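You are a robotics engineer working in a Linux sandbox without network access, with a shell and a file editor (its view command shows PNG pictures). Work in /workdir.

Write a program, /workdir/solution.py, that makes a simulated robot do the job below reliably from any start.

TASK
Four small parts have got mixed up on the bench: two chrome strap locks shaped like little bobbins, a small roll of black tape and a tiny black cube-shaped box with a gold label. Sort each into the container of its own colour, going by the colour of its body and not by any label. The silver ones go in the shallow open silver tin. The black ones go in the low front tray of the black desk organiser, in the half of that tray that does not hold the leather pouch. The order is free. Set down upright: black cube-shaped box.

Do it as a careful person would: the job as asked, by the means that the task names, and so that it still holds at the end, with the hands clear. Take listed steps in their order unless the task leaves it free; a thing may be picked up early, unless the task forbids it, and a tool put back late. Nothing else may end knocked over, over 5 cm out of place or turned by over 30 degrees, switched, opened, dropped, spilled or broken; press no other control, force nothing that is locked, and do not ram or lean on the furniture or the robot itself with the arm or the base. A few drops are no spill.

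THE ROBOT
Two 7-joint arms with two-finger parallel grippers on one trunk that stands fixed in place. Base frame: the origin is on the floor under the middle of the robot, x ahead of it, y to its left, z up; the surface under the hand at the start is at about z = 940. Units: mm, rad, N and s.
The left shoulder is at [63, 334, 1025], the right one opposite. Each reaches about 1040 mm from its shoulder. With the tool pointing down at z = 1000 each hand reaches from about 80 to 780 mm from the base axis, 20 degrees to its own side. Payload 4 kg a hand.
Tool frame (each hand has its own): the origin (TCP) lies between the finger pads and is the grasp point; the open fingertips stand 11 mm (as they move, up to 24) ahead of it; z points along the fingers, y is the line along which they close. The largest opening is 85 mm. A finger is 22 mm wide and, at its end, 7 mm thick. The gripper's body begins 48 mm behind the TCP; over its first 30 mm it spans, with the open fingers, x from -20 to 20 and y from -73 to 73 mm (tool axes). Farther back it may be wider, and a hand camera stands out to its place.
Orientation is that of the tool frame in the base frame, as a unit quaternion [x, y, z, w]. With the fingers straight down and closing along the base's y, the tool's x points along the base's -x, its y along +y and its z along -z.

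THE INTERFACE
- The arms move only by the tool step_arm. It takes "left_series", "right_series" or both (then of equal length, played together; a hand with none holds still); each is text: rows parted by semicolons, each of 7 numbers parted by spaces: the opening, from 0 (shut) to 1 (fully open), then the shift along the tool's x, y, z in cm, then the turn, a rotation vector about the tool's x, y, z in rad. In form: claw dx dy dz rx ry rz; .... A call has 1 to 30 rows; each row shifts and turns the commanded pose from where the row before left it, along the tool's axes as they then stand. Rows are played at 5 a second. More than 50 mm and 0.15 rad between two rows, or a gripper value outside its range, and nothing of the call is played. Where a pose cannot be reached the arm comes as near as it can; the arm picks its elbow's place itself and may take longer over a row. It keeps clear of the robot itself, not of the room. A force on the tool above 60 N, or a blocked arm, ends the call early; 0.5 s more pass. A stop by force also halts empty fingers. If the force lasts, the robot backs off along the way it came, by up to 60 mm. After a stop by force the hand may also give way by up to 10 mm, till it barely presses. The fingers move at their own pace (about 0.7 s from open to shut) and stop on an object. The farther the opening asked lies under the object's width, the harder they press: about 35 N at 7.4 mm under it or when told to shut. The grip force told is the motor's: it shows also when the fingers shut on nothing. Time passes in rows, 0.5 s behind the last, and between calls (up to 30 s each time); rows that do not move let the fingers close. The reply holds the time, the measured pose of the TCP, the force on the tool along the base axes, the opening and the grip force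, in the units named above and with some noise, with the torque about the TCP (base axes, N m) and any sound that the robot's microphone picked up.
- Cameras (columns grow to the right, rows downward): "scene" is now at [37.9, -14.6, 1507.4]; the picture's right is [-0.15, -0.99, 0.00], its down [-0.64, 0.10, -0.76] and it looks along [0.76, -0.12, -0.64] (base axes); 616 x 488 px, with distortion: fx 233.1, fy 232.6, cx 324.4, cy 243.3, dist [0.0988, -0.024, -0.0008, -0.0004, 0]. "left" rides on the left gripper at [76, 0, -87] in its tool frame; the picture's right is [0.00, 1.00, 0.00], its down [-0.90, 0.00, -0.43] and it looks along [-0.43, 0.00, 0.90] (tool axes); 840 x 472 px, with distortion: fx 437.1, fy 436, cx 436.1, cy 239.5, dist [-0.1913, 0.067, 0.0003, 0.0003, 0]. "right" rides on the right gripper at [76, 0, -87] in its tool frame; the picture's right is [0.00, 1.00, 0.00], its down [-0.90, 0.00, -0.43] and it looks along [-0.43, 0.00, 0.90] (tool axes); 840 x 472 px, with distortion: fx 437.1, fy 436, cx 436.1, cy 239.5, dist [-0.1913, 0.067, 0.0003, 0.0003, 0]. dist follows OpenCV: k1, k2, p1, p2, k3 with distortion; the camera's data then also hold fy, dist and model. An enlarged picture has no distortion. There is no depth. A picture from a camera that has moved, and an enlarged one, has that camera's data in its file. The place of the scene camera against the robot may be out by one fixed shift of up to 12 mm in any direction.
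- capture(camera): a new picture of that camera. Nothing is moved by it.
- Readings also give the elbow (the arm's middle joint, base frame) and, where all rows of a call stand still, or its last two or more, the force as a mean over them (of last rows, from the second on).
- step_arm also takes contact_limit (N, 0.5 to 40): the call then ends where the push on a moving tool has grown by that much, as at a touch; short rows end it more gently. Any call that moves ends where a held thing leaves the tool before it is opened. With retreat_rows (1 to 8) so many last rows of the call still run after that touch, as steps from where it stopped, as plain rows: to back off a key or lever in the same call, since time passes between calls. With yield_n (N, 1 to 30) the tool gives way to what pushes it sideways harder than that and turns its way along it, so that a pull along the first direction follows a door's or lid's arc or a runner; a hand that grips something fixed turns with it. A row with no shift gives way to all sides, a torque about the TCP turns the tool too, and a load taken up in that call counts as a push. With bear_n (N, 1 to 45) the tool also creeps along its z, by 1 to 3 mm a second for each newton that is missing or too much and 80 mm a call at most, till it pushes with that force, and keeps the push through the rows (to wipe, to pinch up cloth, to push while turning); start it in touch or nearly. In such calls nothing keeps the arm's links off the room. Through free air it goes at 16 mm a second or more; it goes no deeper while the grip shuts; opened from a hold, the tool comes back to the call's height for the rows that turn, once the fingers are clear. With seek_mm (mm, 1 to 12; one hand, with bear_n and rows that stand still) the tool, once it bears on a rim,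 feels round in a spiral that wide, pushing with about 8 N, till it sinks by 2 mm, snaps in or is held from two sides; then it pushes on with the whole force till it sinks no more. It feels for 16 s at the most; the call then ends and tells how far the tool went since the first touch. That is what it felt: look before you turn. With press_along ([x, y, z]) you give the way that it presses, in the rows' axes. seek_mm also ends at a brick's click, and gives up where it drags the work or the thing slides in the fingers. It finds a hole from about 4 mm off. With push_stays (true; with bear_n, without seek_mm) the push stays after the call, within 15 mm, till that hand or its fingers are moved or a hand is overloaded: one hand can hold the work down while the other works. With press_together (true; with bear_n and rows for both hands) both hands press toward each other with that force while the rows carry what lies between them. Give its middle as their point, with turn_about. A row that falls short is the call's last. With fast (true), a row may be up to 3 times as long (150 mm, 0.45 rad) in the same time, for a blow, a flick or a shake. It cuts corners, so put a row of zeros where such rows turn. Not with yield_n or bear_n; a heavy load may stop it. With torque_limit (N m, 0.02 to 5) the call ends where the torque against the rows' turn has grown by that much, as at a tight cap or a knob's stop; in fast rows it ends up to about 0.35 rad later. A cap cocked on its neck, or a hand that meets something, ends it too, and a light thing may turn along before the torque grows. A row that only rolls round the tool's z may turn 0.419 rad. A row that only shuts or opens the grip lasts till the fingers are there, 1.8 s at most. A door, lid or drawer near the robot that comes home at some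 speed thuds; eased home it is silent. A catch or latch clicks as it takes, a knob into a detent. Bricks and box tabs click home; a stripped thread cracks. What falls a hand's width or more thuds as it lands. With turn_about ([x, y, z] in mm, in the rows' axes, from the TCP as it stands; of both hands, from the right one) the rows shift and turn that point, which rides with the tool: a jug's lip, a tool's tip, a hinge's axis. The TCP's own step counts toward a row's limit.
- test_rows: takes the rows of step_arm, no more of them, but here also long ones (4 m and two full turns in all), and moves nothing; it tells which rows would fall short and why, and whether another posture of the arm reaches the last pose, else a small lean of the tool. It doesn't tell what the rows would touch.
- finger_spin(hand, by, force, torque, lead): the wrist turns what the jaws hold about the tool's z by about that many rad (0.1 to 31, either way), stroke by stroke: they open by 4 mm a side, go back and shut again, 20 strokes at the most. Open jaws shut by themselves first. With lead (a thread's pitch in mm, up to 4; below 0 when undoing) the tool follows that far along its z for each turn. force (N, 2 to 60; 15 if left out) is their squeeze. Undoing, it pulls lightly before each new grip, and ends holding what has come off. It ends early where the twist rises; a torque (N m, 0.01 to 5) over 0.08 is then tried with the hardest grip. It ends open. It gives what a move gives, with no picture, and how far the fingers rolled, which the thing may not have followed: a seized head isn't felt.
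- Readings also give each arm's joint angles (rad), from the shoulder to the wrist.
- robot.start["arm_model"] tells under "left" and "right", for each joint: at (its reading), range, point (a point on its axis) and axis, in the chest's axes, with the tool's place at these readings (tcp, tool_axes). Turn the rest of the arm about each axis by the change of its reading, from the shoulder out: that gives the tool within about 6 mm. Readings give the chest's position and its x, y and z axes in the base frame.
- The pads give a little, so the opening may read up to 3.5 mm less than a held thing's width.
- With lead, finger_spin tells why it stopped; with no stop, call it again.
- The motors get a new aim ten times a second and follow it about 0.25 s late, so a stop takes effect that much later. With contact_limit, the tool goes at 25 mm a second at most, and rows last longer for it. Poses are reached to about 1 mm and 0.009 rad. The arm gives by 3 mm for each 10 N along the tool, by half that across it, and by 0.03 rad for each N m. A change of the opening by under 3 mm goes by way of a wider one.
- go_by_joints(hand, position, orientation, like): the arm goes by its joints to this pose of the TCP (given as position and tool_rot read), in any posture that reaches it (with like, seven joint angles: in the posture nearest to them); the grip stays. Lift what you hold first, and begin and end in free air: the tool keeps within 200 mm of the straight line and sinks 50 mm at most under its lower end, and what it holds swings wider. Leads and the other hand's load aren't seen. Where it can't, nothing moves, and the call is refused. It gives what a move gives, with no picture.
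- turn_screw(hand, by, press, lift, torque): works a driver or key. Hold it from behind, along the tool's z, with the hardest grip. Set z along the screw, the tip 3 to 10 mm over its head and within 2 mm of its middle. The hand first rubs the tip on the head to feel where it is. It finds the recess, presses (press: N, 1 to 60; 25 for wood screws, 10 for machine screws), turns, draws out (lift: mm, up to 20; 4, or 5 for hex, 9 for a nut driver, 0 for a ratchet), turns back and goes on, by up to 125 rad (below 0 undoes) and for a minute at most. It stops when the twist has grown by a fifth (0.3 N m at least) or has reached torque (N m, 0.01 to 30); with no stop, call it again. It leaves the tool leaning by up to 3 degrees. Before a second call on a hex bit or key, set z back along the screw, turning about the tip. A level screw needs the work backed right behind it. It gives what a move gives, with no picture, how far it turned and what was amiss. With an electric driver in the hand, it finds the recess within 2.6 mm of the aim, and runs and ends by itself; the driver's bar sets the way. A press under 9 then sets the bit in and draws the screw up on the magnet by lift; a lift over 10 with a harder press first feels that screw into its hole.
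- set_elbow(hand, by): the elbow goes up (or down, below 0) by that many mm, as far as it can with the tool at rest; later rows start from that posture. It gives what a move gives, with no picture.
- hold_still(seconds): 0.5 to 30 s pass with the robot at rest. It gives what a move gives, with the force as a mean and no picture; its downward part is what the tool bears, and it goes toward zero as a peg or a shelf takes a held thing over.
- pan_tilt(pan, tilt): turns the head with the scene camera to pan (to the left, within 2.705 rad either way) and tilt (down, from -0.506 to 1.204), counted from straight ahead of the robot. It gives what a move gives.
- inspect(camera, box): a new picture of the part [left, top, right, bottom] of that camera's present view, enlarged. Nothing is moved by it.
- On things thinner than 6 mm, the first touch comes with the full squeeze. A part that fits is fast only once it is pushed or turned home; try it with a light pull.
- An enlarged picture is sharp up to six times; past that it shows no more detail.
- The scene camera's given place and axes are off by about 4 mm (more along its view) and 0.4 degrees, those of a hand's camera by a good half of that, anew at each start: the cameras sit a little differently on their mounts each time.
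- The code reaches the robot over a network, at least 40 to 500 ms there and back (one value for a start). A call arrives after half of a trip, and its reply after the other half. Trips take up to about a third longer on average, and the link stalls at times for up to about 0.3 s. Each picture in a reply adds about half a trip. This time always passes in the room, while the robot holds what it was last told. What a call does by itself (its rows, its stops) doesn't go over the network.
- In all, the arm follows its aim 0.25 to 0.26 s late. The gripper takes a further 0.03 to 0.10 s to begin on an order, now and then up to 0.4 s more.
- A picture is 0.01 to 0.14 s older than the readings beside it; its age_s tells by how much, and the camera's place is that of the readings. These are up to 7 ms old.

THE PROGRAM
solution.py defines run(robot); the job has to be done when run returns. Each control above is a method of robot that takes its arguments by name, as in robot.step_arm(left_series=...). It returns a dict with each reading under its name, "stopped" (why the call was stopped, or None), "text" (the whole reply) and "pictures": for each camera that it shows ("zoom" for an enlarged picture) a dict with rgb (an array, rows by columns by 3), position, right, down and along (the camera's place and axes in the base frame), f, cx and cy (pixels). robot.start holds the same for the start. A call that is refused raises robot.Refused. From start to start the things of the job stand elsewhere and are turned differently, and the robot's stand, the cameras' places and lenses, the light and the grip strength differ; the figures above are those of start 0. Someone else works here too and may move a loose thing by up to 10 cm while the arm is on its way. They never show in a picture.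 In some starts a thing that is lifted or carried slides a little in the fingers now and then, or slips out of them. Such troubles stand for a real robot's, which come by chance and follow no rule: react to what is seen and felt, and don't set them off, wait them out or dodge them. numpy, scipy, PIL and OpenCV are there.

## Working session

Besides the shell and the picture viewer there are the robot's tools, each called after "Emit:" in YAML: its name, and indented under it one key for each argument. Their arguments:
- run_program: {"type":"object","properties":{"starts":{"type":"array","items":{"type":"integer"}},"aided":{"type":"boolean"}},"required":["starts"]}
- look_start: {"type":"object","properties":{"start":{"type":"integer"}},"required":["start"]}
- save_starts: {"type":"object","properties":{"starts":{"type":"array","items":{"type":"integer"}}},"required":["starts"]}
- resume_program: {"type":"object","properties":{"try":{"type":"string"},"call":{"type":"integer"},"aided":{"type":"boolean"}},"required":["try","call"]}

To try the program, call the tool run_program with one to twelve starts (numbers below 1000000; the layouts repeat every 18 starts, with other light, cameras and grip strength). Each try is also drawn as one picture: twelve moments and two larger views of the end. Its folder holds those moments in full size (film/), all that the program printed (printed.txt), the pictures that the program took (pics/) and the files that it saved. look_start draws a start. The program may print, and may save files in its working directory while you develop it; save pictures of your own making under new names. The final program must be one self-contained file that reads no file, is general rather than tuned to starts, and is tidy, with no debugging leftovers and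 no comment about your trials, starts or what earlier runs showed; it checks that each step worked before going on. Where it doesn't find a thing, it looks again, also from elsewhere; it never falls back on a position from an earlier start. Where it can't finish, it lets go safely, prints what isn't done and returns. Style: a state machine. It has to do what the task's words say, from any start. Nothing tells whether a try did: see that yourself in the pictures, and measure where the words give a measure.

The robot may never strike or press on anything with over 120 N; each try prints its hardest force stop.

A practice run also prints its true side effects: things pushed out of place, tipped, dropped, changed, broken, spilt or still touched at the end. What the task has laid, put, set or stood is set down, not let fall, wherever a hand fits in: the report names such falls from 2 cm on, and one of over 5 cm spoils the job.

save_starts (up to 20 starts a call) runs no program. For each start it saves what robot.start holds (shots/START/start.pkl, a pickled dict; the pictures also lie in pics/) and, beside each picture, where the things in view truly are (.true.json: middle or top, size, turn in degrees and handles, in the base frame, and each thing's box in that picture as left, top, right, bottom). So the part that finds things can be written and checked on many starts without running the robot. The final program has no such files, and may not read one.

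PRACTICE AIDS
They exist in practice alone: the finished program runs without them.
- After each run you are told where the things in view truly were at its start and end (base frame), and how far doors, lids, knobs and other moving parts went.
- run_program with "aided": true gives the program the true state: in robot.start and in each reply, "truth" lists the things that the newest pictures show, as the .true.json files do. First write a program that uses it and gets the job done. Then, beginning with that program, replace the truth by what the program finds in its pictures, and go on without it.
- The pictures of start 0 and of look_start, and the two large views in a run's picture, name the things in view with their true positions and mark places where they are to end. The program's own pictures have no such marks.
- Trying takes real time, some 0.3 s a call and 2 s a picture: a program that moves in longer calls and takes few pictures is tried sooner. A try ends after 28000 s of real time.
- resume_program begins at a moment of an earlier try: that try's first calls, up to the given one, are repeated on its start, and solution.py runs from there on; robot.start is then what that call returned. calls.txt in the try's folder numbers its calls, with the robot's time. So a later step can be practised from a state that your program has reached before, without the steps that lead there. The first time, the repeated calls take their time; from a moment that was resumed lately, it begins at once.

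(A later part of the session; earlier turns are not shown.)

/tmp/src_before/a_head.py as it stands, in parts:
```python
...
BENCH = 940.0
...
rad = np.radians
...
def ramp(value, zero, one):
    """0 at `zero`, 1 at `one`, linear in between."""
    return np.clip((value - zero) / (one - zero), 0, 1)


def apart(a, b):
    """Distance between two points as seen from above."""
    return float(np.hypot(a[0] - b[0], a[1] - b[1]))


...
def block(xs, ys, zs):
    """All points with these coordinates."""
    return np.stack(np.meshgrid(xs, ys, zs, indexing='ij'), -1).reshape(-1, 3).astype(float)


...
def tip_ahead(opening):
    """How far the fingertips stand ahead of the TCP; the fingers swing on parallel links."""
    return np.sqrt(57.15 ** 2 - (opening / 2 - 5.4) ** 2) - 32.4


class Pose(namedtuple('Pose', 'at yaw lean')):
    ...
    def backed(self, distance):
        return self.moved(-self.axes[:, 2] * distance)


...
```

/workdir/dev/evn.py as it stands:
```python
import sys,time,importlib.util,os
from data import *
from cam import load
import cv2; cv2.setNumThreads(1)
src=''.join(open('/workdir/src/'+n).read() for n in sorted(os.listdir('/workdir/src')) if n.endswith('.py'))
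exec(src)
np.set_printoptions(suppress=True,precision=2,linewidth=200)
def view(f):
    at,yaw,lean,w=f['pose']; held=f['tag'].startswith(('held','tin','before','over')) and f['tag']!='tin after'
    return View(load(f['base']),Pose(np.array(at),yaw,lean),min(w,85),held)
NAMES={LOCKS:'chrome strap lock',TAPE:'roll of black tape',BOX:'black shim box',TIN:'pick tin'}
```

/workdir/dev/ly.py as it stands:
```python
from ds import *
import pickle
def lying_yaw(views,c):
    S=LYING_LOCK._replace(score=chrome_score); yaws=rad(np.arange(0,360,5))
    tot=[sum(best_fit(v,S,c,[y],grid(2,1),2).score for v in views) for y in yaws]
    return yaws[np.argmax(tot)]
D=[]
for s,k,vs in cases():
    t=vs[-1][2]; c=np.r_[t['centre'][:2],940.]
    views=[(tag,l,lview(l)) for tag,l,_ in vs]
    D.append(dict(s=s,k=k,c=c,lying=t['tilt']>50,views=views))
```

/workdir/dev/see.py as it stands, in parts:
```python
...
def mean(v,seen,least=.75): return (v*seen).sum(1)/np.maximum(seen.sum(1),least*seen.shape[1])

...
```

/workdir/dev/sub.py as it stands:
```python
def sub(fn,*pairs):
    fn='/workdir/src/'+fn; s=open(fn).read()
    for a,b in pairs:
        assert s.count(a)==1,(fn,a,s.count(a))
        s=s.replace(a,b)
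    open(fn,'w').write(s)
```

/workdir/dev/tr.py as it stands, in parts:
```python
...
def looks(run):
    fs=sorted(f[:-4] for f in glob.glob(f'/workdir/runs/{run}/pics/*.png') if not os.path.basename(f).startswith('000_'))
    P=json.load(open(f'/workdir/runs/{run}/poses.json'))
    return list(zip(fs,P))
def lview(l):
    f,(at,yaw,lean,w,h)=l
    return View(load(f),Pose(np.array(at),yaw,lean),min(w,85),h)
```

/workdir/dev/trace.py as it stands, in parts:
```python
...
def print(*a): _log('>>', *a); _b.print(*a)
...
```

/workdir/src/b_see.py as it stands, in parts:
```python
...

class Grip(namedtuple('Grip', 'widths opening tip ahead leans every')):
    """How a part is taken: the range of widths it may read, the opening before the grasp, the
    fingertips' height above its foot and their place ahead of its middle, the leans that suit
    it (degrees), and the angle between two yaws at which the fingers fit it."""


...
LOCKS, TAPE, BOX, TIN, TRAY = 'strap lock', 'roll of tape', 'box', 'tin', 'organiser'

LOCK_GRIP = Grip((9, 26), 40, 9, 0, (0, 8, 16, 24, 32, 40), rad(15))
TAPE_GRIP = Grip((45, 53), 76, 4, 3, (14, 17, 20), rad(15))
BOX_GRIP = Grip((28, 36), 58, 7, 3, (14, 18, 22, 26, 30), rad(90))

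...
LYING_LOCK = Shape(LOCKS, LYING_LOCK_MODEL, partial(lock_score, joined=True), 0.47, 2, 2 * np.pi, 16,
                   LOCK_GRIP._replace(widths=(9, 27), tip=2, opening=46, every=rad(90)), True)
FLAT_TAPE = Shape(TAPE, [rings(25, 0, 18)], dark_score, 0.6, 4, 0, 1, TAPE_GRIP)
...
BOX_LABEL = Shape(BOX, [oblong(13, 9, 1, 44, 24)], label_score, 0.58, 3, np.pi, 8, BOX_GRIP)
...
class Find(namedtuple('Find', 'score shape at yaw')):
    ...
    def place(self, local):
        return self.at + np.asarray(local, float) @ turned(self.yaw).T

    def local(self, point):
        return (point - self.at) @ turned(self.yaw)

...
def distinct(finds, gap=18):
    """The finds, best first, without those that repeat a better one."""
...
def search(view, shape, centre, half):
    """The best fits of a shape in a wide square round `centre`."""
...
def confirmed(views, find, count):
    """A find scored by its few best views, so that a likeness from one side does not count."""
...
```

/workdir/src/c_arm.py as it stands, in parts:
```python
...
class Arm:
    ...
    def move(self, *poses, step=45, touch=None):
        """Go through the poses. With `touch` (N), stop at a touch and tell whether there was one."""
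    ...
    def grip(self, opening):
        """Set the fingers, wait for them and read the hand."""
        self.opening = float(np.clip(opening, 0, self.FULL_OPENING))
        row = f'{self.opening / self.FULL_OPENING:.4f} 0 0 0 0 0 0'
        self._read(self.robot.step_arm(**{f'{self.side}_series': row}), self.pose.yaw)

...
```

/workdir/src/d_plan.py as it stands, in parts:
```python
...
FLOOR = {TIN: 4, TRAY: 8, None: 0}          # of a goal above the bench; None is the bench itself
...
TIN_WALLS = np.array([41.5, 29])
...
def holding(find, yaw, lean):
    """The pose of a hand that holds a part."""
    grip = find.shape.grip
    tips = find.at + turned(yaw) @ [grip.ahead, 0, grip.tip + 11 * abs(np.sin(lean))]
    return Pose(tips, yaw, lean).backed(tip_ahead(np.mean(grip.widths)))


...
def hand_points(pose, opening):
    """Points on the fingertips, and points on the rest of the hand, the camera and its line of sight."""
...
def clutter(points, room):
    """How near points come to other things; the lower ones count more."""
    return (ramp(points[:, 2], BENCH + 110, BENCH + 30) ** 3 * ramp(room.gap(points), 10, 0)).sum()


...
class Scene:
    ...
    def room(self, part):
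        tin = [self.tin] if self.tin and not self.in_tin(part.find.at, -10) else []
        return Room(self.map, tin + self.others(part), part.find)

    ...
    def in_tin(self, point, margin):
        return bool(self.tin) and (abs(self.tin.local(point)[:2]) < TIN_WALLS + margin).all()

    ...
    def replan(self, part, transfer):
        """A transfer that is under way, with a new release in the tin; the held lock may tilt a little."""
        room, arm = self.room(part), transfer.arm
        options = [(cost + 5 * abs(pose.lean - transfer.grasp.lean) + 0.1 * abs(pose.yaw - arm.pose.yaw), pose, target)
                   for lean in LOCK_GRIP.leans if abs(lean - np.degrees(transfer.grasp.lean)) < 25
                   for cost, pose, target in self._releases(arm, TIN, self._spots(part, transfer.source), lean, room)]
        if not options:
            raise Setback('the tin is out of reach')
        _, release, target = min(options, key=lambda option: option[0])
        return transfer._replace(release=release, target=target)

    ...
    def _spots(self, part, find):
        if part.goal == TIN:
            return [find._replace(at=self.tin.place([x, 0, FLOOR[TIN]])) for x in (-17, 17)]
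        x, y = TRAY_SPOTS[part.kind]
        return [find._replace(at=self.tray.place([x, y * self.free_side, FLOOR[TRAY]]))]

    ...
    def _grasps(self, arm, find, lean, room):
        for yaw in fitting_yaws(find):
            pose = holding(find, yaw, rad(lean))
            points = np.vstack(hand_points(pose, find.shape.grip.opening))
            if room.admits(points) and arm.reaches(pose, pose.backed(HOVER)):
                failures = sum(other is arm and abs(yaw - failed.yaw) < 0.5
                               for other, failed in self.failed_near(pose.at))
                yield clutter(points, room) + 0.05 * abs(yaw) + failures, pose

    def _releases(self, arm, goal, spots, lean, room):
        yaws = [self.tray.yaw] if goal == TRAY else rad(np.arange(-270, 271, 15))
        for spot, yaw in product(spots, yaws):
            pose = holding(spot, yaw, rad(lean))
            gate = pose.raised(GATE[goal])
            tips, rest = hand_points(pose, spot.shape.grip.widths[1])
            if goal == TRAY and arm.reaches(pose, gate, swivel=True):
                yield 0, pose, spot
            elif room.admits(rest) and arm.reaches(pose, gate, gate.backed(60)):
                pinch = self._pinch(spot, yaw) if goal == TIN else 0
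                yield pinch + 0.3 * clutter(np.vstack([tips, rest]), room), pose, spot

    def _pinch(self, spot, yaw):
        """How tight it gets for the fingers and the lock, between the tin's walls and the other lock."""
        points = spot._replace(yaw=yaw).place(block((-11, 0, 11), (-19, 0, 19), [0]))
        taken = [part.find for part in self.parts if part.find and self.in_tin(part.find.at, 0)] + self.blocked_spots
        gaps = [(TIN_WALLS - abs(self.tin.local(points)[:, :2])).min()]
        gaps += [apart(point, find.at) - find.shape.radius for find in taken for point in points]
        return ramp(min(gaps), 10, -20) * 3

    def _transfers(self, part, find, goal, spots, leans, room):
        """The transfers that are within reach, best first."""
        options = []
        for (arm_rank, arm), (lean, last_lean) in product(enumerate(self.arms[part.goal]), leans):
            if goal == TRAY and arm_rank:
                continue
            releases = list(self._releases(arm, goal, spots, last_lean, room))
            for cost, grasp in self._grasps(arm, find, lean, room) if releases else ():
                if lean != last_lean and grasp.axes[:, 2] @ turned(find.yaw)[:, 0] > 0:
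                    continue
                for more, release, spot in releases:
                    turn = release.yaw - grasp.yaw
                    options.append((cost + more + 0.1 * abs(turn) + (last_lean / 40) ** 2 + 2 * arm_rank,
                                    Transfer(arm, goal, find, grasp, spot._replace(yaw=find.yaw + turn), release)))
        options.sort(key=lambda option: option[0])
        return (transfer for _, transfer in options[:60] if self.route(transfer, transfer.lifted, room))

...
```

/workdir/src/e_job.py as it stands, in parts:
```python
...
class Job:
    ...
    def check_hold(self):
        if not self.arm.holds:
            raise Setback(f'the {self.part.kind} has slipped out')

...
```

```bash
cd /workdir; cat src/e_job.py; cat dev/stress.py dev/trace.py dev/mk.sh dev/sub.py dev/brief.sh
```

```text
# ---------------------------------------------------------------- the job

class State(Enum):
    CHOOSE = auto()
    FIND_TRAY = auto()
    SURVEY = auto()
    APPROACH = auto()
    GRASP = auto()
    CARRY = auto()
    CHECK_TIN = auto()
    SET_DOWN = auto()
    VERIFY = auto()
    SEARCH = auto()
    RECOVER = auto()
    FINISH = auto()


class Job:
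    """The state machine. Each state is the method of that name, and returns the next state."""

    MOST_TRIES, MOST_SETBACKS = 8, 20
    LEFT_REST = pose_at(480, 330, 1220, 15, 15)
    RIGHT_READY, RIGHT_REST = pose_at(420, -300, 1150, -15, 0), pose_at(250, -680, 1170, -85, 0)
    TRAY_AREA = np.array([750, 300, BENCH]), 260
    TRAY_LOOKOUTS = (LEFT_REST, pose_at(480, 230, 1200, 10, 25), pose_at(500, 420, 1200, 30, 25))
    BENCH_AREA = np.array([520, -180, BENCH]), 400
    BENCH_LOOKOUTS = ((pose_at(270, -230, 1170, 0, -8), pose_at(420, -200, 1200, 0, 0),
                       pose_at(560, -150, 1180, 0, 5), pose_at(640, -170, 1150, 0, 17)),
                      (pose_at(530, -40, 1170, -30, 12), pose_at(400, -60, 1160, -70, 0),
                       pose_at(260, -80, 1160, -70, 0), pose_at(330, -360, 1160, -45, 0),
                       pose_at(520, -340, 1180, -15, 8)))

    def __init__(self, robot):
        self.robot = robot
        self.left = Arm(robot, 'left', self.LEFT_REST, self.LEFT_REST)
        self.right = Arm(robot, 'right', self.RIGHT_READY, self.RIGHT_REST)
        self.arm = self.left
        self.scene = Scene(self.left, self.right)
        self.tray_lookouts, self.bench_lookouts = list(self.TRAY_LOOKOUTS), list(self.BENCH_LOOKOUTS)
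        self.survey_views = []
        self.part = self.transfer = None
        self.loaded = False
        self.looks = []

    def run(self):
        state, setbacks = State.CHOOSE, 0
        while state is not State.FINISH:
            try:
                state = getattr(self, state.name.lower())()
            except (Setback, self.robot.Refused) as setback:
                print(f'Setback in {state.name}: {setback}')
                setbacks += 1
                state = State.RECOVER if setbacks < self.MOST_SETBACKS else State.FINISH
        self.finish()

    # States

    def choose(self):
        """Look for what is still unknown; then plan a transfer for the next part."""
        scene = self.scene
        self.part, self.transfer, self.looks = None, None, []
        if not scene.tray and self.tray_lookouts:
            return State.FIND_TRAY
        if not scene.complete and self.bench_lookouts:
            return State.SURVEY
        for part in scene.parts:
            container = scene.tin if part.goal == TIN else scene.tray
            if container and part.find and not part.done and part.tries < self.MOST_TRIES:
                part.tries += 1
                self.part, self.transfer = part, scene.plan(part)
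                if self.transfer:
                    return State.APPROACH
        return State.FINISH

    def find_tray(self):
        """Find the organiser from afar, then measure it and see which half holds the pouch."""
        self.arm = self.left
        self.left.swing(self.tray_lookouts.pop(0))
        finds = search(self.look(), FRONT_TRAY, *self.TRAY_AREA)
        if finds and finds[0].good:
            self.left.move(Pose(finds[0].place([-36, -30, 160]), finds[0].yaw, rad(15)))
            view = self.look()
            tray = refine(view, finds[0])
            above = [tray.place(block(np.arange(15, 56, 2), side * np.arange(60, 140, 2), [65])) for side in (-1, 1)]
            right, left = (np.percentile(view.read(view.tone, view.project(points)[None]), 97) for points in above)
            if tray.good and abs(left - right) > 0.6:
                self.scene.tray, self.scene.free_side = tray, np.sign(right - left)
        self.left.park()
        return State.CHOOSE

    def survey(self):
        """Photograph the bench from a row of places, and find the tin and the parts."""
        first, *rest = self.bench_lookouts.pop(0)
        self.engage(self.right).swing(first)
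        self.survey_views.append(self.look())
        for pose in rest:
            self.right.move(pose)
            self.survey_views.append(self.look())
        self.scene.take_stock(self.survey_views, *self.BENCH_AREA)
        return State.CHOOSE

    def approach(self):
        """Come down to the part in steps, and set the aim right by a look at each."""
        arm, part = self.engage(self.transfer.arm), self.part
        arm.travel(self.transfer.grasp.backed(HOVER), part.find.shape.grip.opening)
        for step in range(4):
            find = follow(self.look(), part.find)
            if find.score < 0.75 * find.shape.least:
                if not self.scene.failed_near(part.find.at):
                    print(f'The {part.kind} is not where it was seen.')
                    self.scene.failed_grasps.append((arm, self.transfer.grasp))
                    self.transfer = None
                    self.plan_search(part.find.at)
                    return State.SEARCH
                find = part.find    # a search from several sides has just found it here again
            shift = apart(find.at, part.find.at)
            part.find, self.transfer = find, self.transfer.aimed_at(find)
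            if step and shift < 5:
                return State.GRASP
            arm.move(self.transfer.grasp.backed(NEAR), step=20)
        raise Setback(f'the place of the {part.kind} stays unsure')

    def grasp(self):
        """Close the fingers on the part, check its width and lift it."""
        arm, transfer = self.arm, self.transfer
        least, most = transfer.source.shape.grip.widths
        if arm.move(transfer.grasp.backed(NEAR), transfer.grasp, step=5, touch=6):
            if np.linalg.norm(arm.pose.at - transfer.grasp.at) > 8:
                raise Setback('the fingers met something')
            arm.move(arm.pose.backed(3))
        arm.grip(least - 7)
        if not (arm.holds and least <= arm.width <= most):
            arm.grip(transfer.source.shape.grip.opening)
            raise Setback(f'the fingers missed the {self.part.kind}')
        self.transfer, self.loaded, arm.trail = transfer.gripped_at(arm.pose.at), True, []
        arm.move(transfer.lifted, step=15)
        self.check_hold()
        return State.CARRY

    def carry(self):
        route = self.scene.route(self.transfer, self.arm.pose, self.scene.room(self.part))
        if not route:
            raise Setback('there is no way within reach')
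        self.arm.move(*route, step=30)
        self.check_hold()
        return State.CHECK_TIN if self.transfer.goal == TIN else State.SET_DOWN

    def check_tin(self):
        """See on the way down that the tin is still there, and follow it if it has been moved."""
        for pose in (self.transfer.gate, None):
            if refine(self.look(), self.scene.tin).score < 0.4 and self.relocate_tin():
                self.transfer = self.scene.replan(self.part, self.transfer)
                return State.CARRY
            if pose:
                self.arm.move(pose, step=15)
        return State.SET_DOWN

    def set_down(self):
        """Lower the part till it rests, a little to the side if it meets a rim, and let go."""
        arm, transfer = self.arm, self.transfer
        for nudge in ((0, 0, 0), (4, 0, 0), (-4, 0, 0), (0, 6, 0), (0, -6, 0)):
            shift = turned(transfer.release.yaw) @ nudge
            gate = transfer.gate.moved(shift)
            if self.lower(gate, transfer.release.moved(shift)):
                self.part.find = transfer.target
                self.let_go(gate)
                return State.VERIFY
            arm.move(gate._replace(at=np.r_[arm.pose.at[:2], gate.at[2]]), step=15)
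        self.scene.blocked_spots.append(transfer.target)
        raise Setback(f'the {self.part.kind} finds no place to rest')

    def verify(self):
        """See that the part is in its container. On the bench, the next approach looks at it."""
        arm, part, transfer = self.arm, self.part, self.transfer
        if transfer.goal is None:
            return State.CHOOSE
        arm.opening = arm.FULL_OPENING
        arm.move(arm.drawn_back(transfer.gate, transfer.gate.at[2] + 45), step=20)
        if self.delivered(self.look()):
            return State.CHOOSE
        print(f'The {part.kind} does not show in the {part.goal}.')
        self.transfer = None
        self.plan_search(part.find.at)
        return State.SEARCH

    def search(self):
        """Take the next of the looks for a lost part."""
        if not self.looks:
            self.part.tries = self.MOST_TRIES
            return State.CHOOSE
        return State.CHOOSE if self.looks.pop(0)() else State.SEARCH

    def recover(self):
        """Put back what the hand holds, get the hand clear, and look for the part that it was after."""
        arm, transfer = self.arm, self.transfer
        arm.grip(arm.opening)
        if transfer:
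            way = [pose.at for pose in reversed(arm.trail)] if self.loaded else []
            if self.loaded and not arm.holds:
                self.plan_search(*way, self.part.find.at)
            else:
                self.scene.failed_grasps.append((transfer.arm, transfer.grasp))
                self.plan_search(self.part.find.at, *way)
            self.put_back()
            self.transfer = None
        arm.rise()
        arm.grip(arm.FULL_OPENING)
        arm.swing(arm.ready)
        return State.SEARCH if self.looks else State.CHOOSE

    def finish(self):
        """Let go safely, take the hands clear and tell what is not done."""
        for step in (self.put_back, self.arm.park):
            try:
                step()
            except (Setback, self.robot.Refused) as setback:
                print(f'Setback in {State.FINISH.name}: {setback}')
        for part in self.scene.parts:
            if not part.done:
                print(f'Not done: the {part.kind} was not seen in the {part.goal}.')
        if all(part.done for part in self.scene.parts):
            print('All four parts are in their containers.')

    # Steps that the states share

    def engage(self, arm):
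        """Work with this arm, with the other one out of its way."""
        self.arm = self.right if arm is self.left else self.left
        self.arm.park()
        self.arm = arm
        return arm

    def look(self):
        view = self.arm.look()
        self.scene.map.add(view)
        return view

    def views_of(self, point):
        """Views of a point of the bench from one side after another."""
        arm = next((arm for arm in (self.arm, self.right, self.left) if arm.vantages(point)), self.arm)
        for pose in arm.vantages(point):
            self.engage(arm).travel(pose)
            yield self.look()

    def plan_search(self, *places):
        """Line up the looks for a lost part: round these places, in its container, then all over."""
        leads = []
        for back, place in product((0, -90), places):
            lead = np.array([place[0] + back, place[1], BENCH])
            if all(apart(lead, other) > 80 for other in leads):
                leads.append(lead)
        self.looks = [partial(self.look_round, lead) for lead in leads] + [self.look_in_container]
        self.looks += [partial(self.look_from, pose) for row in self.BENCH_LOOKOUTS for pose in row]

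    def look_round(self, point):
        return any(self.recognise(view, point, 140) for view in islice(self.views_of(point), 1))

    def look_in_container(self):
        return any(map(self.delivered, self.views_of(self.scene.container_middle(self.part))))

    def look_from(self, pose):
        self.engage(self.right).travel(pose)
        return self.recognise(self.look(), *self.BENCH_AREA)

    def recognise(self, view, centre, half):
        """Whether a view shows the lost part; close looks from several sides settle it and its stance."""
        part, shapes = self.part, ON_BENCH[self.part.kind]
        finds = [find for shape in shapes for find in search(view, shape, centre, half)]
        for candidate in self.scene.likely(part, finds)[:2]:
            views = list(self.views_of(candidate.at))
            fits = [confirmed(views, fit_near(each, shape, candidate.at), 3) for each in views for shape in shapes]
            for find in self.scene.likely(part, fits)[:1]:
                part.find = find
                return True
        return False

    def delivered(self, view):
        if self.part.goal == TIN:
            tin = fit_near(view, OPEN_TIN, self.scene.tin.at)
            if not tin.good:
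                tin = next((find for find in search(view, OPEN_TIN, self.scene.tin.at, 140) if find.good), None)
            if not tin:
                return False
            self.scene.move_tin(tin)
        return self.scene.tick_off(self.part, view)

    def relocate_tin(self):
        """Find the tin from higher up, and tell whether it has been moved."""
        arm, old = self.arm, self.scene.tin
        above = arm.drawn_back(arm.pose)
        for offset in ((0, 0, 0), (-90, 0, 0), (-40, -70, 0), (-40, 70, 0)):
            if arm.reaches(above.moved(offset), swivel=True):
                arm.move(above.moved(offset), step=30)
                self.check_hold()
                for tin in search(self.look(), OPEN_TIN, old.at, 140)[:1]:
                    if tin.good:
                        self.scene.move_tin(tin)
                        return apart(tin.at, old.at) > 6 or abs(wrap(tin.yaw - old.yaw, np.pi)) > 0.15
        raise Setback('the tin is not to be seen')

    def check_hold(self):
        if not self.arm.holds:
            raise Setback(f'the {self.part.kind} has slipped out')

    def lower(self, gate, rest):
        """Lower the held part from `gate`, and tell whether it came to rest where it should."""
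        touched = (self.arm.move(gate, rest.raised(14), step=5, touch=4)
                   or self.arm.move(rest.raised(-12), step=2, touch=3))
        self.check_hold()
        return touched and self.arm.pose.at[2] < rest.at[2] + 13

    def let_go(self, above):
        self.arm.grip(self.arm.width + 9)
        if self.arm.holds:
            raise Setback('the fingers have not let go')
        self.loaded = False
        self.arm.move(above, step=15)

    def put_back(self):
        """Take a held part back the way it came and set it down; failing that, set it down on the spot."""
        arm = self.arm
        if self.loaded and arm.holds:
            grasp = self.transfer.grasp
            way = [pose for pose in reversed(arm.trail) if pose.at[2] > grasp.at[2] + NEAR]
            try:
                arm.move(*way, grasp.backed(NEAR), step=30)
                self.lower(grasp.backed(NEAR), grasp)
            except Setback:
                if arm.holds:
                    arm.move(arm.pose.raised(grasp.at[2] - 10 - arm.pose.at[2]), step=3, touch=3)
            self.let_go(arm.pose.backed(NEAR))
        self.loaded = False


def run(robot):
    Job(robot).run()


# ======== development stress harness (not part of the final program)
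DROP = {0: 1., 1: .7, 2: .4, 3: .4}
FAKE_TIN = .3
_carry0, _survey0, _run0 = Job.carry, Job.survey, run
_S = {}
def _carry(s):
    k = s.scene.parts.index(s.part)
    if k in _S['drops'] and s.transfer.goal:
        _S['drops'].remove(k)
        arm = s.arm
        route = s.scene.route(s.transfer, arm.pose, s.scene.room(s.part))
        path = through([arm.pose, *route], 30)
        i = int(_S['rng'].integers(0, max(1, len(path) - 1)))
        part = path[:i + 5][:30]
        key = f'{arm.side}_series'
        rows = [r.split() for r in arm._series(part)[key].split(';')]
        for r in rows[i:i + 2]: r[0] = f'{(arm.width + 7) / 85:.4f}'
        rows += [[rows[-1][0]] + ['0'] * 6] * (len(rows) < 29) * 2
        reply = s.robot.step_arm(**{key: '; '.join(' '.join(r) for r in rows)})
        arm._read(reply, part[-1].yaw); arm._aim_here(); arm.trail += part
        _log('FORCED DROP', s.part.kind, 'at', _p(path[i]))
        raise Setback('forced drop')
    if k < 2 and _S['tin']:
        _S['tin'] = False
        a, d = _S['rng'].uniform(0, 6.28), _S['rng'].uniform(30, 100)
        shift = np.array([np.cos(a), np.sin(a), 0]) * d
        _log('FAKE TIN SHIFT', shift.round())
        s.scene.move_tin(s.scene.tin._replace(at=s.scene.tin.at + shift, yaw=s.scene.tin.yaw + _S['rng'].uniform(-.4, .4)))
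        s.transfer = s.scene.replan(s.part, s.transfer)
    return _carry0(s)
Job.carry = _carry
def run(robot):
    rng = _S['rng'] = np.random.default_rng(int(abs(robot.start['right_position'][0]) * 10))
    _S['drops'] = [k for k, p in DROP.items() if rng.random() < p]
    _S['tin'] = rng.random() < FAKE_TIN
    _run0(robot)


# ======== development trace (not part of the final program)
import builtins as _b, time as _t
_LOG = open('log.txt', 'w')
def _log(*a): _b.print(*a, file=_LOG, flush=True)
def print(*a): _log('>>', *a); _b.print(*a)
def _p(p): return f'{np.round(p.at).astype(int)} y{np.degrees(p.yaw):.0f} l{np.degrees(p.lean):.0f}'
def _f(f): return f and f'{f.shape.kind}{"(lying)" * f.shape.lying} {f.score:.2f} {np.round(f.at, 1)} {np.degrees(f.yaw):.0f}'
_n = [0]
_read0 = Arm._read
def _read(s, reply, y):
    _read0(s, reply, y); s.reply = reply
Arm._read = _read
def _wrap_arm(name):
    f = getattr(Arm, name)
    def g(s, *a, **k):
        try:
            r = f(s, *a, **k); return r
        finally:
            R = s.reply
            goal = _p(a[-1]) if a and isinstance(a[-1], Pose) else a
            _log(f"    {name} {s.side} t={R['time']} goal {goal} at {_p(s.pose)} w {s.width} g {R[s.side + '_gripper_force']} F {R[s.side + '_contact_force']} q {np.round(R[s.side + '_joint angles'], 2)} {(R.get('stopped') or '')[:90]}")
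    setattr(Arm, name, g)
for _name in ('move', 'swing', 'grip'): _wrap_arm(_name)
_look0 = Arm.look
_POSES = []
def _look(s):
    import json
    _n[0] += 1; _POSES.append([list(s.pose.at), s.pose.yaw, s.pose.lean, s.width, bool(s.holds)]); json.dump(_POSES, open('poses.json', 'w'))
    _log(f'    look #{_n[0]}'); return _look0(s)
Arm.look = _look
def _wrap_state(name):
    f = getattr(Job, name)
    def g(s):
        _log(name.upper()); t0 = _t.process_time()
        r = f(s)
        sc = s.scene
        if name == 'verify' or name == 'search' and r is State.CHOOSE: _log('  ->', _f(s.part.find), s.part.done, 'tin', _f(sc.tin))
        if name == 'survey': _log('  tin', _f(sc.tin), '|', ' | '.join(f'{_f(p.find)} {p.done}' for p in sc.parts), f'cpu {_t.process_time() - t0:.0f}')
        if name == 'find_tray': _log('  tray', _f(sc.tray), sc.free_side)
        if name in ('choose', 'approach', 'check_tin') and s.transfer: T = s.transfer; _log('  ', T.arm.side, T.goal, _f(T.source), 'grasp', _p(T.grasp), 'release', _p(T.release))
        return r
    setattr(Job, name, g)
for _s in State: _wrap_state(_s.name.lower())
#!/bin/bash
cd /workdir; cat src/*.py "$@" > solution.py; python3 -c "import ast;ast.parse(open('solution.py').read())" && wc -l solution.py
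def sub(fn,*pairs):
    fn='/workdir/src/'+fn; s=open(fn).read()
    for a,b in pairs:
        assert s.count(a)==1,(fn,a,s.count(a))
        s=s.replace(a,b)
    open(fn,'w').write(s)
#!/bin/bash
# brief.sh run : short story of a run
grep -v "^    \(move\|swing\|grip\|look\)" /workdir/runs/$1/log.txt | grep -v "^\(CHOOSE\|APPROACH\|GRASP\|CARRY\|CHECK_TIN\|SET_DOWN\|VERIFY\|FIND_TRAY\|SURVEY\|RECOVER\)$" | sed -e 's/ tin tin .*//' -e 's/  */ /g' | cut -c1-${2:-130} | awk '{k=$1" "$2" "$3" "$4; if(k==p && $1!="->"){n++} else {if(n)print "   (x" n+1 ")"; n=0; print}; p=k}'
```

```bash
cd /workdir/dev; rm -rf /tmp/src_before2; cp -r ../src /tmp/src_before2; python3 - <<'E'
from sub import sub
sub('b_see.py',
("""class Grip(namedtuple('Grip', 'widths opening tip ahead leans every')):
    \"\"\"How a part is taken: the range of widths it may read, the opening before the grasp, the
    fingertips' height above its foot and their place ahead of its middle, the leans that suit
    it (degrees), and the angle between two yaws at which the fingers fit it.\"\"\"""",
"""class Grip(namedtuple('Grip', 'widths opening play tip ahead leans every')):
    \"\"\"How a part is taken.

    widths:      the least, the usual and the most that the fingers read on it
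    opening:     of the fingers before the grasp
    play:        how much they open to let go
    tip, ahead:  the fingertips' height above its foot, and their place ahead of its middle
    leans:       the leans of the hand that suit it, in degrees
    every:       the angle between two yaws at which the fingers fit it
    \"\"\""""),
("Grip((9, 26), 40, 9, 0,", "Grip((9, 12, 26), 40, 9, 9, 0,"),
("Grip((45, 53), 76, 4, 3,", "Grip((45, 49, 53), 76, 9, 4, 3,"),
("Grip((28, 36), 58, 7, 3,", "Grip((28, 32, 36), 58, 9, 7, 3,"),
("LOCK_GRIP._replace(widths=(9, 27), tip=2, opening=46, every=rad(90))", "LOCK_GRIP._replace(widths=(9, 18, 27), opening=46, play=6, tip=2, every=rad(90))"),
)
sub('d_plan.py',
("backed(tip_ahead(np.mean(grip.widths)))", "backed(tip_ahead(grip.widths[1]))"),
("""        room, arm = self.room(part), transfer.arm
        options""", """        room, arm, spots = self.room(part), transfer.arm, self._spots(part, transfer.source)
        options"""),
("self._releases(arm, TIN, self._spots(part, transfer.source), lean, room)]", "self._releases(arm, TIN, spots, lean, arm.width, room)]"),
("""            return [find._replace(at=self.tin.place([x, 0, FLOOR[TIN]])) for x in (-17, 17)]""",
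"""            x = 13 if find.shape.lying else 17
            return [find._replace(at=self.tin.place([side * x, 0, FLOOR[TIN]])) for side in (-1, 1)]"""),
("""                yield clutter(points, room) + 0.05 * abs(yaw) + failures, pose""",
"""                lengthwise = find.shape.lying * abs(np.sin(yaw - find.yaw))
                yield clutter(points, room) + 0.05 * abs(yaw) + lengthwise + failures, pose"""),
("def _releases(self, arm, goal, spots, lean, room):", "def _releases(self, arm, goal, spots, lean, width, room):"),
("hand_points(pose, spot.shape.grip.widths[1])", "hand_points(pose, spot.shape.grip.widths[-1])"),
("""                pinch = self._pinch(spot, yaw) if goal == TIN else 0
                yield pinch + 0.3 * clutter(np.vstack([tips, rest]), room), pose, spot

    def _pinch(self, spot, yaw):
        \"\"\"How tight it gets for the fingers and the lock, between the tin's walls and the other lock.\"\"\"
        points = spot._replace(yaw=yaw).place(block((-11, 0, 11), (-19, 0, 19), [0]))
        taken = [part.find for part in self.parts if part.find and self.in_tin(part.find.at, 0)] + self.blocked_spots
        gaps = [(TIN_WALLS - abs(self.tin.local(points)[:, :2])).min()]
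        gaps += [apart(point, find.at) - find.shape.radius for find in taken for point in points]
        return ramp(min(gaps), 10, -20) * 3
""",
"""                pinch = self._pinch(spot, yaw, width) if goal == TIN else 0
                if np.isfinite(pinch):
                    yield pinch + 0.3 * clutter(np.vstack([tips, rest]), room), pose, spot

    def _pinch(self, spot, yaw, width):
        \"\"\"How tight it gets between the tin's walls and the other lock; endless if the fingers would jam.\"\"\"
        half = (width + spot.shape.grip.play) / 2 + 12
        points = spot._replace(yaw=yaw).place(block((-11, 0, 11), (-half, 0, half), [0]))
        inside = abs(self.tin.local(points)[:, :2])
        if inside[:, 1].max() > TIN_WALLS[1] - 2:
            return np.inf
        taken = [part.find for part in self.parts if part.find and self.in_tin(part.find.at, 0)] + self.blocked_spots
        gaps = [apart(point, find.at) - find.shape.radius for find in taken for point in points]
        return ramp(min((TIN_WALLS - inside).min(), *gaps, 7), 7, -23) * 3
"""),
("self._releases(arm, goal, spots, last_lean, room))", "self._releases(arm, goal, spots, last_lean, find.shape.grip.widths[1], room))"),
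)
sub('d_plan.py', ("""        gaps = [apart(point, find.at) - find.shape.radius for find in taken for point in points]
        return ramp(min((TIN_WALLS - inside).min(), *gaps, 7), 7, -23) * 3
""", """        gaps = [apart(point, find.at) - find.shape.radius for find in taken for point in points]
        return 3 * ramp(min(gaps + [(TIN_WALLS - inside).min()]), 7, -23)
"""))
sub('e_job.py',
("least, most = transfer.source.shape.grip.widths", "least, usual, most = transfer.source.shape.grip.widths"),
("""        arm.move(transfer.lifted, step=15)
        self.check_hold()
""", """        if transfer.goal == TIN and arm.width > usual + 2:
            self.transfer = self.scene.replan(self.part, self.transfer)
        arm.move(transfer.lifted, step=15)
        self.check_hold()
"""),
("self.arm.grip(self.arm.width + 9)", "self.arm.grip(self.arm.width + self.transfer.source.shape.grip.play)"),
)
E
./mk.sh; cat pl2.py; python3 pl2.py > /tmp/plans_after.txt; diff /tmp/plans_before.txt /tmp/plans_after.txt | head -60; cat tr.py; ls; ls ../runs | tail -30
```

```text
1289 solution.py
from pl import *
from multiprocessing import Pool
def job(s):
    J,sc=mk(s); o=f'{s:2d}'; t0=time.time()
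    for p in sc.parts:
        t=sc.plan(p)
        if not t: o+=' | NONE'; continue
        rt=sc.route(t,t.lifted,sc.room(p))
        o+=f" | {t.arm.side[0]} {str(t.goal)[:3]} y{np.degrees(t.grasp.yaw):.0f}>{np.degrees(t.release.yaw):.0f} l{np.degrees(t.grasp.lean):.0f}"
        if t.goal==TIN: o+=f" p{sc._pinch(t.target,t.release.yaw):.1f}"
        else: o+=f" v{rt[0].at[:2].round()}"
        p.find=t.target; p.done=True
    return o+f' {time.time()-t0:.1f}s'
if __name__=='__main__':
    J,sc=mk(0); print([J.right.reaches(p) for p in sum(J.BENCH_LOOKOUTS,())],[J.left.reaches(p) for p in J.TRAY_LOOKOUTS])
    for o in Pool(2).map(job,range(18)): print(o)
2,19d1
<  0 | r tin y0>0 l8 p0.0 | r tin y0>0 l0 p0.0 | l org y0>-0 l14 v[621. -52.] | l org y0>-0 l14 v[697.  10.] 1.7s
<  1 | r tin y-15>-15 l0 p0.1 | r tin y-15>-15 l0 p0.1 | l org y0>-0 l14 v[443. -95.] | l org y0>-0 l18 v[642. -82.] 1.7s
<  2 | r tin y0>0 l8 p0.1 | r tin y-60>0 l16 p0.1 | l org y0>-0 l14 v[599. -79.] | l org y0>-0 l22 v[690. -40.] 1.0s
<  3 | r tin y-45>-15 l0 p0.1 | r tin y-30>-15 l8 p0.1 | l org y-45>0 l14 v[ 494. -109.] | l org y0>0 l22 v[490. -81.] 1.1s
<  4 | r tin y-30>-30 l0 p0.0 | r tin y-30>-30 l0 p0.0 | l org y30>0 l14 v[568. -89.] | l org y0>0 l18 v[ 404. -160.] 1.2s
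<  5 | r tin y-15>0 l0 p0.0 | r tin y0>0 l8 p0.0 | l org y0>-0 l14 v[471. -34.] | l org y0>-0 l14 v[645.  10.] 1.2s
<  6 | r tin y0>0 l16 p0.5 | r tin y0>0 l16 p0.5 | l org y0>-0 l17 v[651. -33.] | l org y1>-0 l22 v[537. -71.] 1.2s
<  7 | r tin y-75>-75 l0 p0.0 | r tin y-75>-75 l0 p0.0 | l org y0>1 l14 v[ 498. -104.] | l org y0>1 l22 v[691. -79.] 1.4s
<  8 | r tin y-90>-90 l0 p0.0 | r tin y-90>-90 l0 p0.0 | l org y0>0 l14 v[ 412. -131.] | l org y0>0 l14 v[ 408. -109.] 1.5s
<  9 | r tin y15>30 l0 p0.0 | r tin y-150>-150 l0 p0.0 | l org y0>-0 l14 v[547. -44.] | l org y1>-0 l14 v[650.  11.] 1.7s
< 10 | r tin y-75>15 l16 p0.6 | r tin y15>15 l16 p0.6 | l org y0>0 l14 v[501.  -7.] | l org y0>0 l14 v[698.  99.] 0.9s
< 11 | r tin y-30>-30 l8 p0.5 | r tin y-30>-30 l8 p0.5 | l org y15>-0 l14 v[473. -87.] | l org y0>-0 l14 v[ 458. -109.] 1.0s
< 12 | r tin y-15>0 l8 p0.2 | r tin y0>0 l16 p0.2 | l org y15>0 l17 v[636. -15.] | l org y0>0 l22 v[540. -71.] 1.2s
< 13 | r tin y0>-15 l16 p0.4 | r tin y-285>0 l16 p0.6 | l org y0>1 l14 v[542.  10.] | l org y0>1 l14 v[698.  99.] 1.4s
< 14 | r tin y0>0 l0 p-0.0 | r tin y0>0 l8 p-0.0 | l org y0>0 l14 v[567. -49.] | l org y0>0 l14 v[ 455. -111.] 1.0s
< 15 | r tin y-30>-30 l24 p0.7 | r tin y-15>-15 l24 p0.7 | l org y-30>0 l20 v[579. -82.] | l org y0>0 l30 v[ 489. -204.] 0.6s
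< 16 | r tin y0>0 l24 p0.6 | r tin y-15>0 l24 p0.6 | l org y0>0 l20 v[633. -55.] | l org y0>0 l22 v[741.  11.] 0.6s
< 17 | r tin y-30>-30 l8 p0.1 | r tin y-30>-30 l8 p0.1 | l org y0>0 l14 v[555. -20.] | l org y0>0 l14 v[ 458. -109.] 1.3s
from evn import *
import json,glob
def looks(run):
    fs=sorted(f[:-4] for f in glob.glob(f'/workdir/runs/{run}/pics/*.png') if not os.path.basename(f).startswith('000_'))
    P=json.load(open(f'/workdir/runs/{run}/poses.json'))
    return list(zip(fs,P))
def lview(l):
    f,(at,yaw,lean,w,h)=l
    return View(load(f),Pose(np.array(at),yaw,lean),min(w,85),h)
arm0.py
brief.sh
cal.py
cal2.py
cam.py
chk.py
chk2.py
comp.py
crop.py
crops.py
data.py
drop.py
ds.py
ev.py
ev2.py
ev3.py
evall.sh
evn.py
evs.py
evt.py
exp1.py
exp2.py
exp3.py
exp4.py
lib0.py
ly.py
ly2.py
ly3.py
ly4.py
ly5.py
m1.py
mk.sh
pl.py
pl2.py
plan_all.py
proto.py
rc.py
rc2.py
rc3.py
see.py
stress.py
sub.py
tinev.py
tr.py
trace.py
017_start3
018_start8
019_start10
019_start11
019_start13
019_start14
019_start15
019_start16
019_start17
019_start3
019_start8
019_start9
020_start1
020_start12
020_start14
020_start2
020_start5
020_start6
021_start0
021_start1
021_start13
021_start16
021_start4
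021_start6
021_start9
022_start14
022_start2
022_start4
022_start5
022_start6multiprocessing.pool.RemoteTraceback: 
"""
Traceback (most recent call last):
  File "/workdir/dev/pl2.py", line 10, in job
    if t.goal==TIN: o+=f" p{sc._pinch(t.target,t.release.yaw):.1f}"
                            ~~~~~~~~~^^^^^^^^^^^^^^^^^^^^^^^^
TypeError: Scene._pinch() missing 1 required positional argument: 'width'
"""

The above exception was the direct cause of the following exception:

Traceback (most recent call last):
  File "/workdir/dev/pl2.py", line 16, in <module>
    for o in Pool(2).map(job,range(18)): print(o)
             ~~~~~~~~~~~^^^^^^^^^^^^^^^
TypeError: Scene._pinch() missing 1 required positional argument: 'width'
```

```bash
cd /workdir/dev; sed -i 's/sc._pinch(t.target,t.release.yaw)/sc._pinch(t.target,t.release.yaw,12)/' pl2.py; python3 pl2.py > /tmp/plans_after.txt; diff <(sed 's/ p-\?[0-9.]* / /g; s/ [0-9.]*s$//' /tmp/plans_before.txt) <(sed 's/ p-\?[0-9.]* / /g; s/ [0-9.]*s$//' /tmp/plans_after.txt); cat pl.py; cat rc3.py | head -50
```

```text
13c13
< 11 | r tin y-30>-30 l8 | r tin y-30>-30 l8 | l org y15>-0 l14 v[473. -87.] | l org y0>-0 l14 v[ 458. -109.]
---
> 11 | r tin y-240>-270 l8 | r tin y-30>-30 l8 | l org y15>-0 l14 v[473. -87.] | l org y0>-0 l14 v[ 458. -109.]
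15c15
< 13 | r tin y0>-15 l16 | r tin y-285>0 l16 | l org y0>1 l14 v[542.  10.] | l org y0>1 l14 v[698.  99.]
---
> 13 | r tin y0>-15 l16 | r tin y-270>0 l16 | l org y0>1 l14 v[542.  10.] | l org y0>1 l14 v[698.  99.]
17c17
< 15 | r tin y-30>-30 l24 | r tin y-15>-15 l24 | l org y-30>0 l20 v[579. -82.] | l org y0>0 l30 v[ 489. -204.]
---
> 15 | r tin y-30>-30 l24 | r tin y-15>-30 l24 | l org y-30>0 l20 v[579. -82.] | l org y0>0 l30 v[ 489. -204.]
from evn import *
import pickle
class R:
    class Refused(Exception): pass
def mk(s):
    rb=R(); rb.start=pickle.load(open(f'/workdir/shots/{s%18}/start.pkl','rb')); J=Job(rb); sc=J.scene
    bare,P,tin,tray=pickle.load(open(f'/tmp/scene{s}.pkl','rb')); sc.map.bare=bare
    for p,(at,yaw) in zip(sc.parts,P): p.find=Find(1,ON_BENCH[p.kind][0],at,yaw)
    sc.tin=Find(1,OPEN_TIN,*tin); sc.tray=Find(1,FRONT_TRAY,*tray); sc.free_side=-1
    return J,sc
if __name__=='__main__':
    ims=[]
    for s in (0,11,13,14):
        J,sc=mk(s); im=np.dstack([sc.map.bare*255]*3).astype(np.uint8)
        for p in sc.parts:
            c=((p.find.at[:2]-[100,-640])/4).astype(int); cv2.circle(im,(int(c[1]),int(c[0])),2,(0,0,255),-1)
        ims.append(cv2.resize(im[::-1,::-1],None,fx=2,fy=2,interpolation=0))
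        for p in sc.parts[:2]:
            room=sc.room(p); print(s,p.find.at)
            for lean in (0,8,16,24,32,40):
                g=sorted((round(c,2),round(np.degrees(q.yaw))) for c,q in sc._grasps(J.right,p.find,lean,room))
                r=sorted((round(c,2),round(np.degrees(q.yaw))) for c,q,_ in sc._releases(J.right,TIN,sc._spots(p,p.find),lean,room))
                print('   ',lean,[(float(a),b) for a,b in g[:3]],[(float(a),b) for a,b in r[:3]])
    cv2.imwrite('/tmp/a.png',np.vstack([np.hstack(ims[:2]),np.hstack(ims[2:])]))
from ly import *
import rc, pickle
from multiprocessing import Pool
def mk(inset=1,mix=0,lo=.2,hi=.8,dk=(1.1,.7),mid=(-1.2,-.8),ti=(.7,.45),near=0):
    def sc(view,pieces,shifts,px,slack):
        inner = np.vstack([p - n * px*inset for p, n in (view.outline(piece, 16) for piece in pieces)]) + shifts
        tone, tint = np.sort(view.read(view.tone, inner)), np.sort(view.read(view.tint, inner))
        darkest, middle = tone[:, 3], tone[:, 16]
        silver = ramp(middle - darkest, *dk) * ramp(middle, *mid) * ramp(tint[:, -5], *ti)
        alone = ramp(surroundings(view, pieces, shifts, px), lo, hi)
        c=chrome_score(view,pieces,shifts,px,slack,True)
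        if mix: c=c**(1-mix)*chrome_score(view,pieces,shifts,px,slack)**mix
        return c*silver*alone
    return LYING_LOCK._replace(score=sc)
V={'now':mk(),'in3':mk(3),'in2.5':mk(2.5),'in3 hi.9':mk(3,hi=.95),'in3 mix':mk(3,.4),'in3 lax':mk(3,dk=(1.4,1.0))}
Y={(0,1):60,(0,2):20,(1,2):325,(1,3):260,(4,2):355,(6,4):185,(6,5):15,(9,1):145,(9,4):70,(9,5):260,(13,4):305,(13,5):140,(16,1):55,(16,3):95}
TR=[([v for t,_,v in d['views'] if t=='vantage'],d['c'],Y[d['s'],d['k']]) for d in D if d['lying']]
for (run,kind,ly,at,ns),y in zip([e for e in rc.EV if e[1]==LOCKS],[None,-178,-178,None,-150,2,-114,-112,None]):
    if y is not None: L=looks(run); TR.append(([lview(L[n-1]) for n in ns],at,y))
R=[r for r in pickle.load(open('/tmp/fp.pkl','rb')) if r[5]>.42]
SV={s:[lview(l) for l in looks(f'019_start{s}')[2:6]] for s in {r[0] for r in R}}
def job(name):
    S=V[name]
    t=[max((confirmed(vs,fit_near(v,S,c),3) for v in vs),key=lambda f:f.score) for vs,c,y in TR]
    flips=[i for i,(f,(_,_,y)) in enumerate(zip(t,TR)) if abs(wrap(f.yaw-rad(y)))>.5]
    f=np.array([confirmed(SV[r[0]],Find(r[4],S,r[2],r[3]),3).score for r in R])
    return f"{name:9s} true {np.array([x.score for x in t]).round(2)} flips {flips}\n          false {np.sort(f)[::-1][:12].round(2)} {[int(i) for i in np.argsort(-f)[:8]]}"
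if __name__=='__main__':
    for o in Pool(2).map(job,V): print(o)
```

```bash
cd /workdir/dev; python3 - <<'E'
from sub import sub
sub('d_plan.py',("0.05 * abs(yaw) + lengthwise","0.08 * abs(yaw) + lengthwise"))
E
./mk.sh; python3 pl2.py > /tmp/plans_after.txt; diff <(sed 's/ p-\?[0-9.]* / /g; s/ [0-9.]*s$//' /tmp/plans_before.txt) <(sed 's/ p-\?[0-9.]* / /g; s/ [0-9.]*s$//' /tmp/plans_after.txt)
cat > lab.py <<'E'
from tr import *
from multiprocessing import Pool
def job(s):
    L=looks(f'019_start{s}'); vs=[lview(l) for l in L[2:6]]
    finds=distinct(f for v in vs for f in search(v,BOX_LABEL,np.array([520,-180,BENCH]),400))
    c=[(round(f.score,2),round(confirmed(vs,f,3).score,2),f.at[:2].round().tolist()) for f in finds[:4]]
    return s,c
if __name__=='__main__':
    for o in Pool(2).map(job,[3,8,9,10,11,13,14,15,16,17]): print(o)
E
python3 lab.py
```

```text
1289 solution.py
11c11
<  9 | r tin y15>30 l0 | r tin y-150>-150 l0 | l org y0>-0 l14 v[547. -44.] | l org y1>-0 l14 v[650.  11.]
---
>  9 | r tin y15>30 l0 | r tin y-15>30 l8 | l org y0>-0 l14 v[547. -44.] | l org y1>-0 l14 v[650.  11.]
15c15
< 13 | r tin y0>-15 l16 | r tin y-285>0 l16 | l org y0>1 l14 v[542.  10.] | l org y0>1 l14 v[698.  99.]
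---
> 13 | r tin y0>-15 l16 | r tin y-270>0 l16 | l org y0>1 l14 v[542.  10.] | l org y0>1 l14 v[698.  99.]
17c17
< 15 | r tin y-30>-30 l24 | r tin y-15>-15 l24 | l org y-30>0 l20 v[579. -82.] | l org y0>0 l30 v[ 489. -204.]
---
> 15 | r tin y-30>-30 l24 | r tin y-15>-30 l24 | l org y-30>0 l20 v[579. -82.] | l org y0>0 l30 v[ 489. -204.]
(3, [(0.73, np.float64(0.7), [466.0, -272.0]), (0.65, np.float64(0.65), [427.0, 102.0]), (0.49, 0.39, [398.0, 104.0]), (0.46, 0.37, [379.0, 95.0])])
(8, [(0.74, np.float64(0.72), [420.0, -219.0]), (0.41, np.float64(0.41), [496.0, 130.0]), (0.4, np.float64(0.4), [295.0, 39.0]), (0.37, np.float64(0.37), [249.0, 46.0])])
(9, [(0.75, np.float64(0.73), [420.0, -219.0]), (0.43, np.float64(0.43), [494.0, 131.0]), (0.41, np.float64(0.36), [723.0, -455.0]), (0.4, np.float64(0.34), [724.0, -477.0])])
(10, [(0.76, np.float64(0.74), [470.0, -172.0]), (0.42, np.float64(0.42), [341.0, 82.0]), (0.4, np.float64(0.4), [773.0, -347.0]), (0.38, np.float64(0.32), [385.0, 78.0])])
(11, [(0.7, np.float64(0.64), [468.0, -220.0]), (0.41, np.float64(0.34), [339.0, 38.0]), (0.39, np.float64(0.39), [545.0, 127.0]), (0.38, np.float64(0.38), [292.0, 45.0])])
(13, [(0.74, np.float64(0.72), [468.0, -170.0]), (0.39, np.float64(0.39), [762.0, -346.0]), (0.37, np.float64(0.37), [250.0, 52.0]), (0.35, np.float64(0.27), [322.0, 41.0])])
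(14, [(0.73, np.float64(0.68), [468.0, -221.0]), (0.41, np.float64(0.39), [541.0, 124.0]), (0.38, np.float64(0.32), [339.0, 35.0]), (0.36, np.float64(0.36), [771.0, -393.0])])
(15, [(0.76, np.float64(0.73), [516.0, -273.0]), (0.56, np.float64(0.56), [456.0, 112.0]), (0.54, 0.43, [482.0, 141.0]), (0.53, np.float64(0.53), [434.0, 111.0])])
(16, [(0.77, np.float64(0.73), [519.0, -219.0]), (0.41, np.float64(0.39), [593.0, 122.0]), (0.37, np.float64(0.23), [373.0, 32.0]), (0.37, np.float64(0.31), [338.0, 40.0])])
(17, [(0.75, np.float64(0.72), [468.0, -221.0]), (0.42, np.float64(0.34), [340.0, 36.0]), (0.39, np.float64(0.39), [544.0, 122.0]), (0.36, np.float64(0.36), [294.0, 42.0])])
```

```bash
cd /workdir; dev/mk.sh dev/trace.py dev/stress.py
```

```text
1372 solution.py
```

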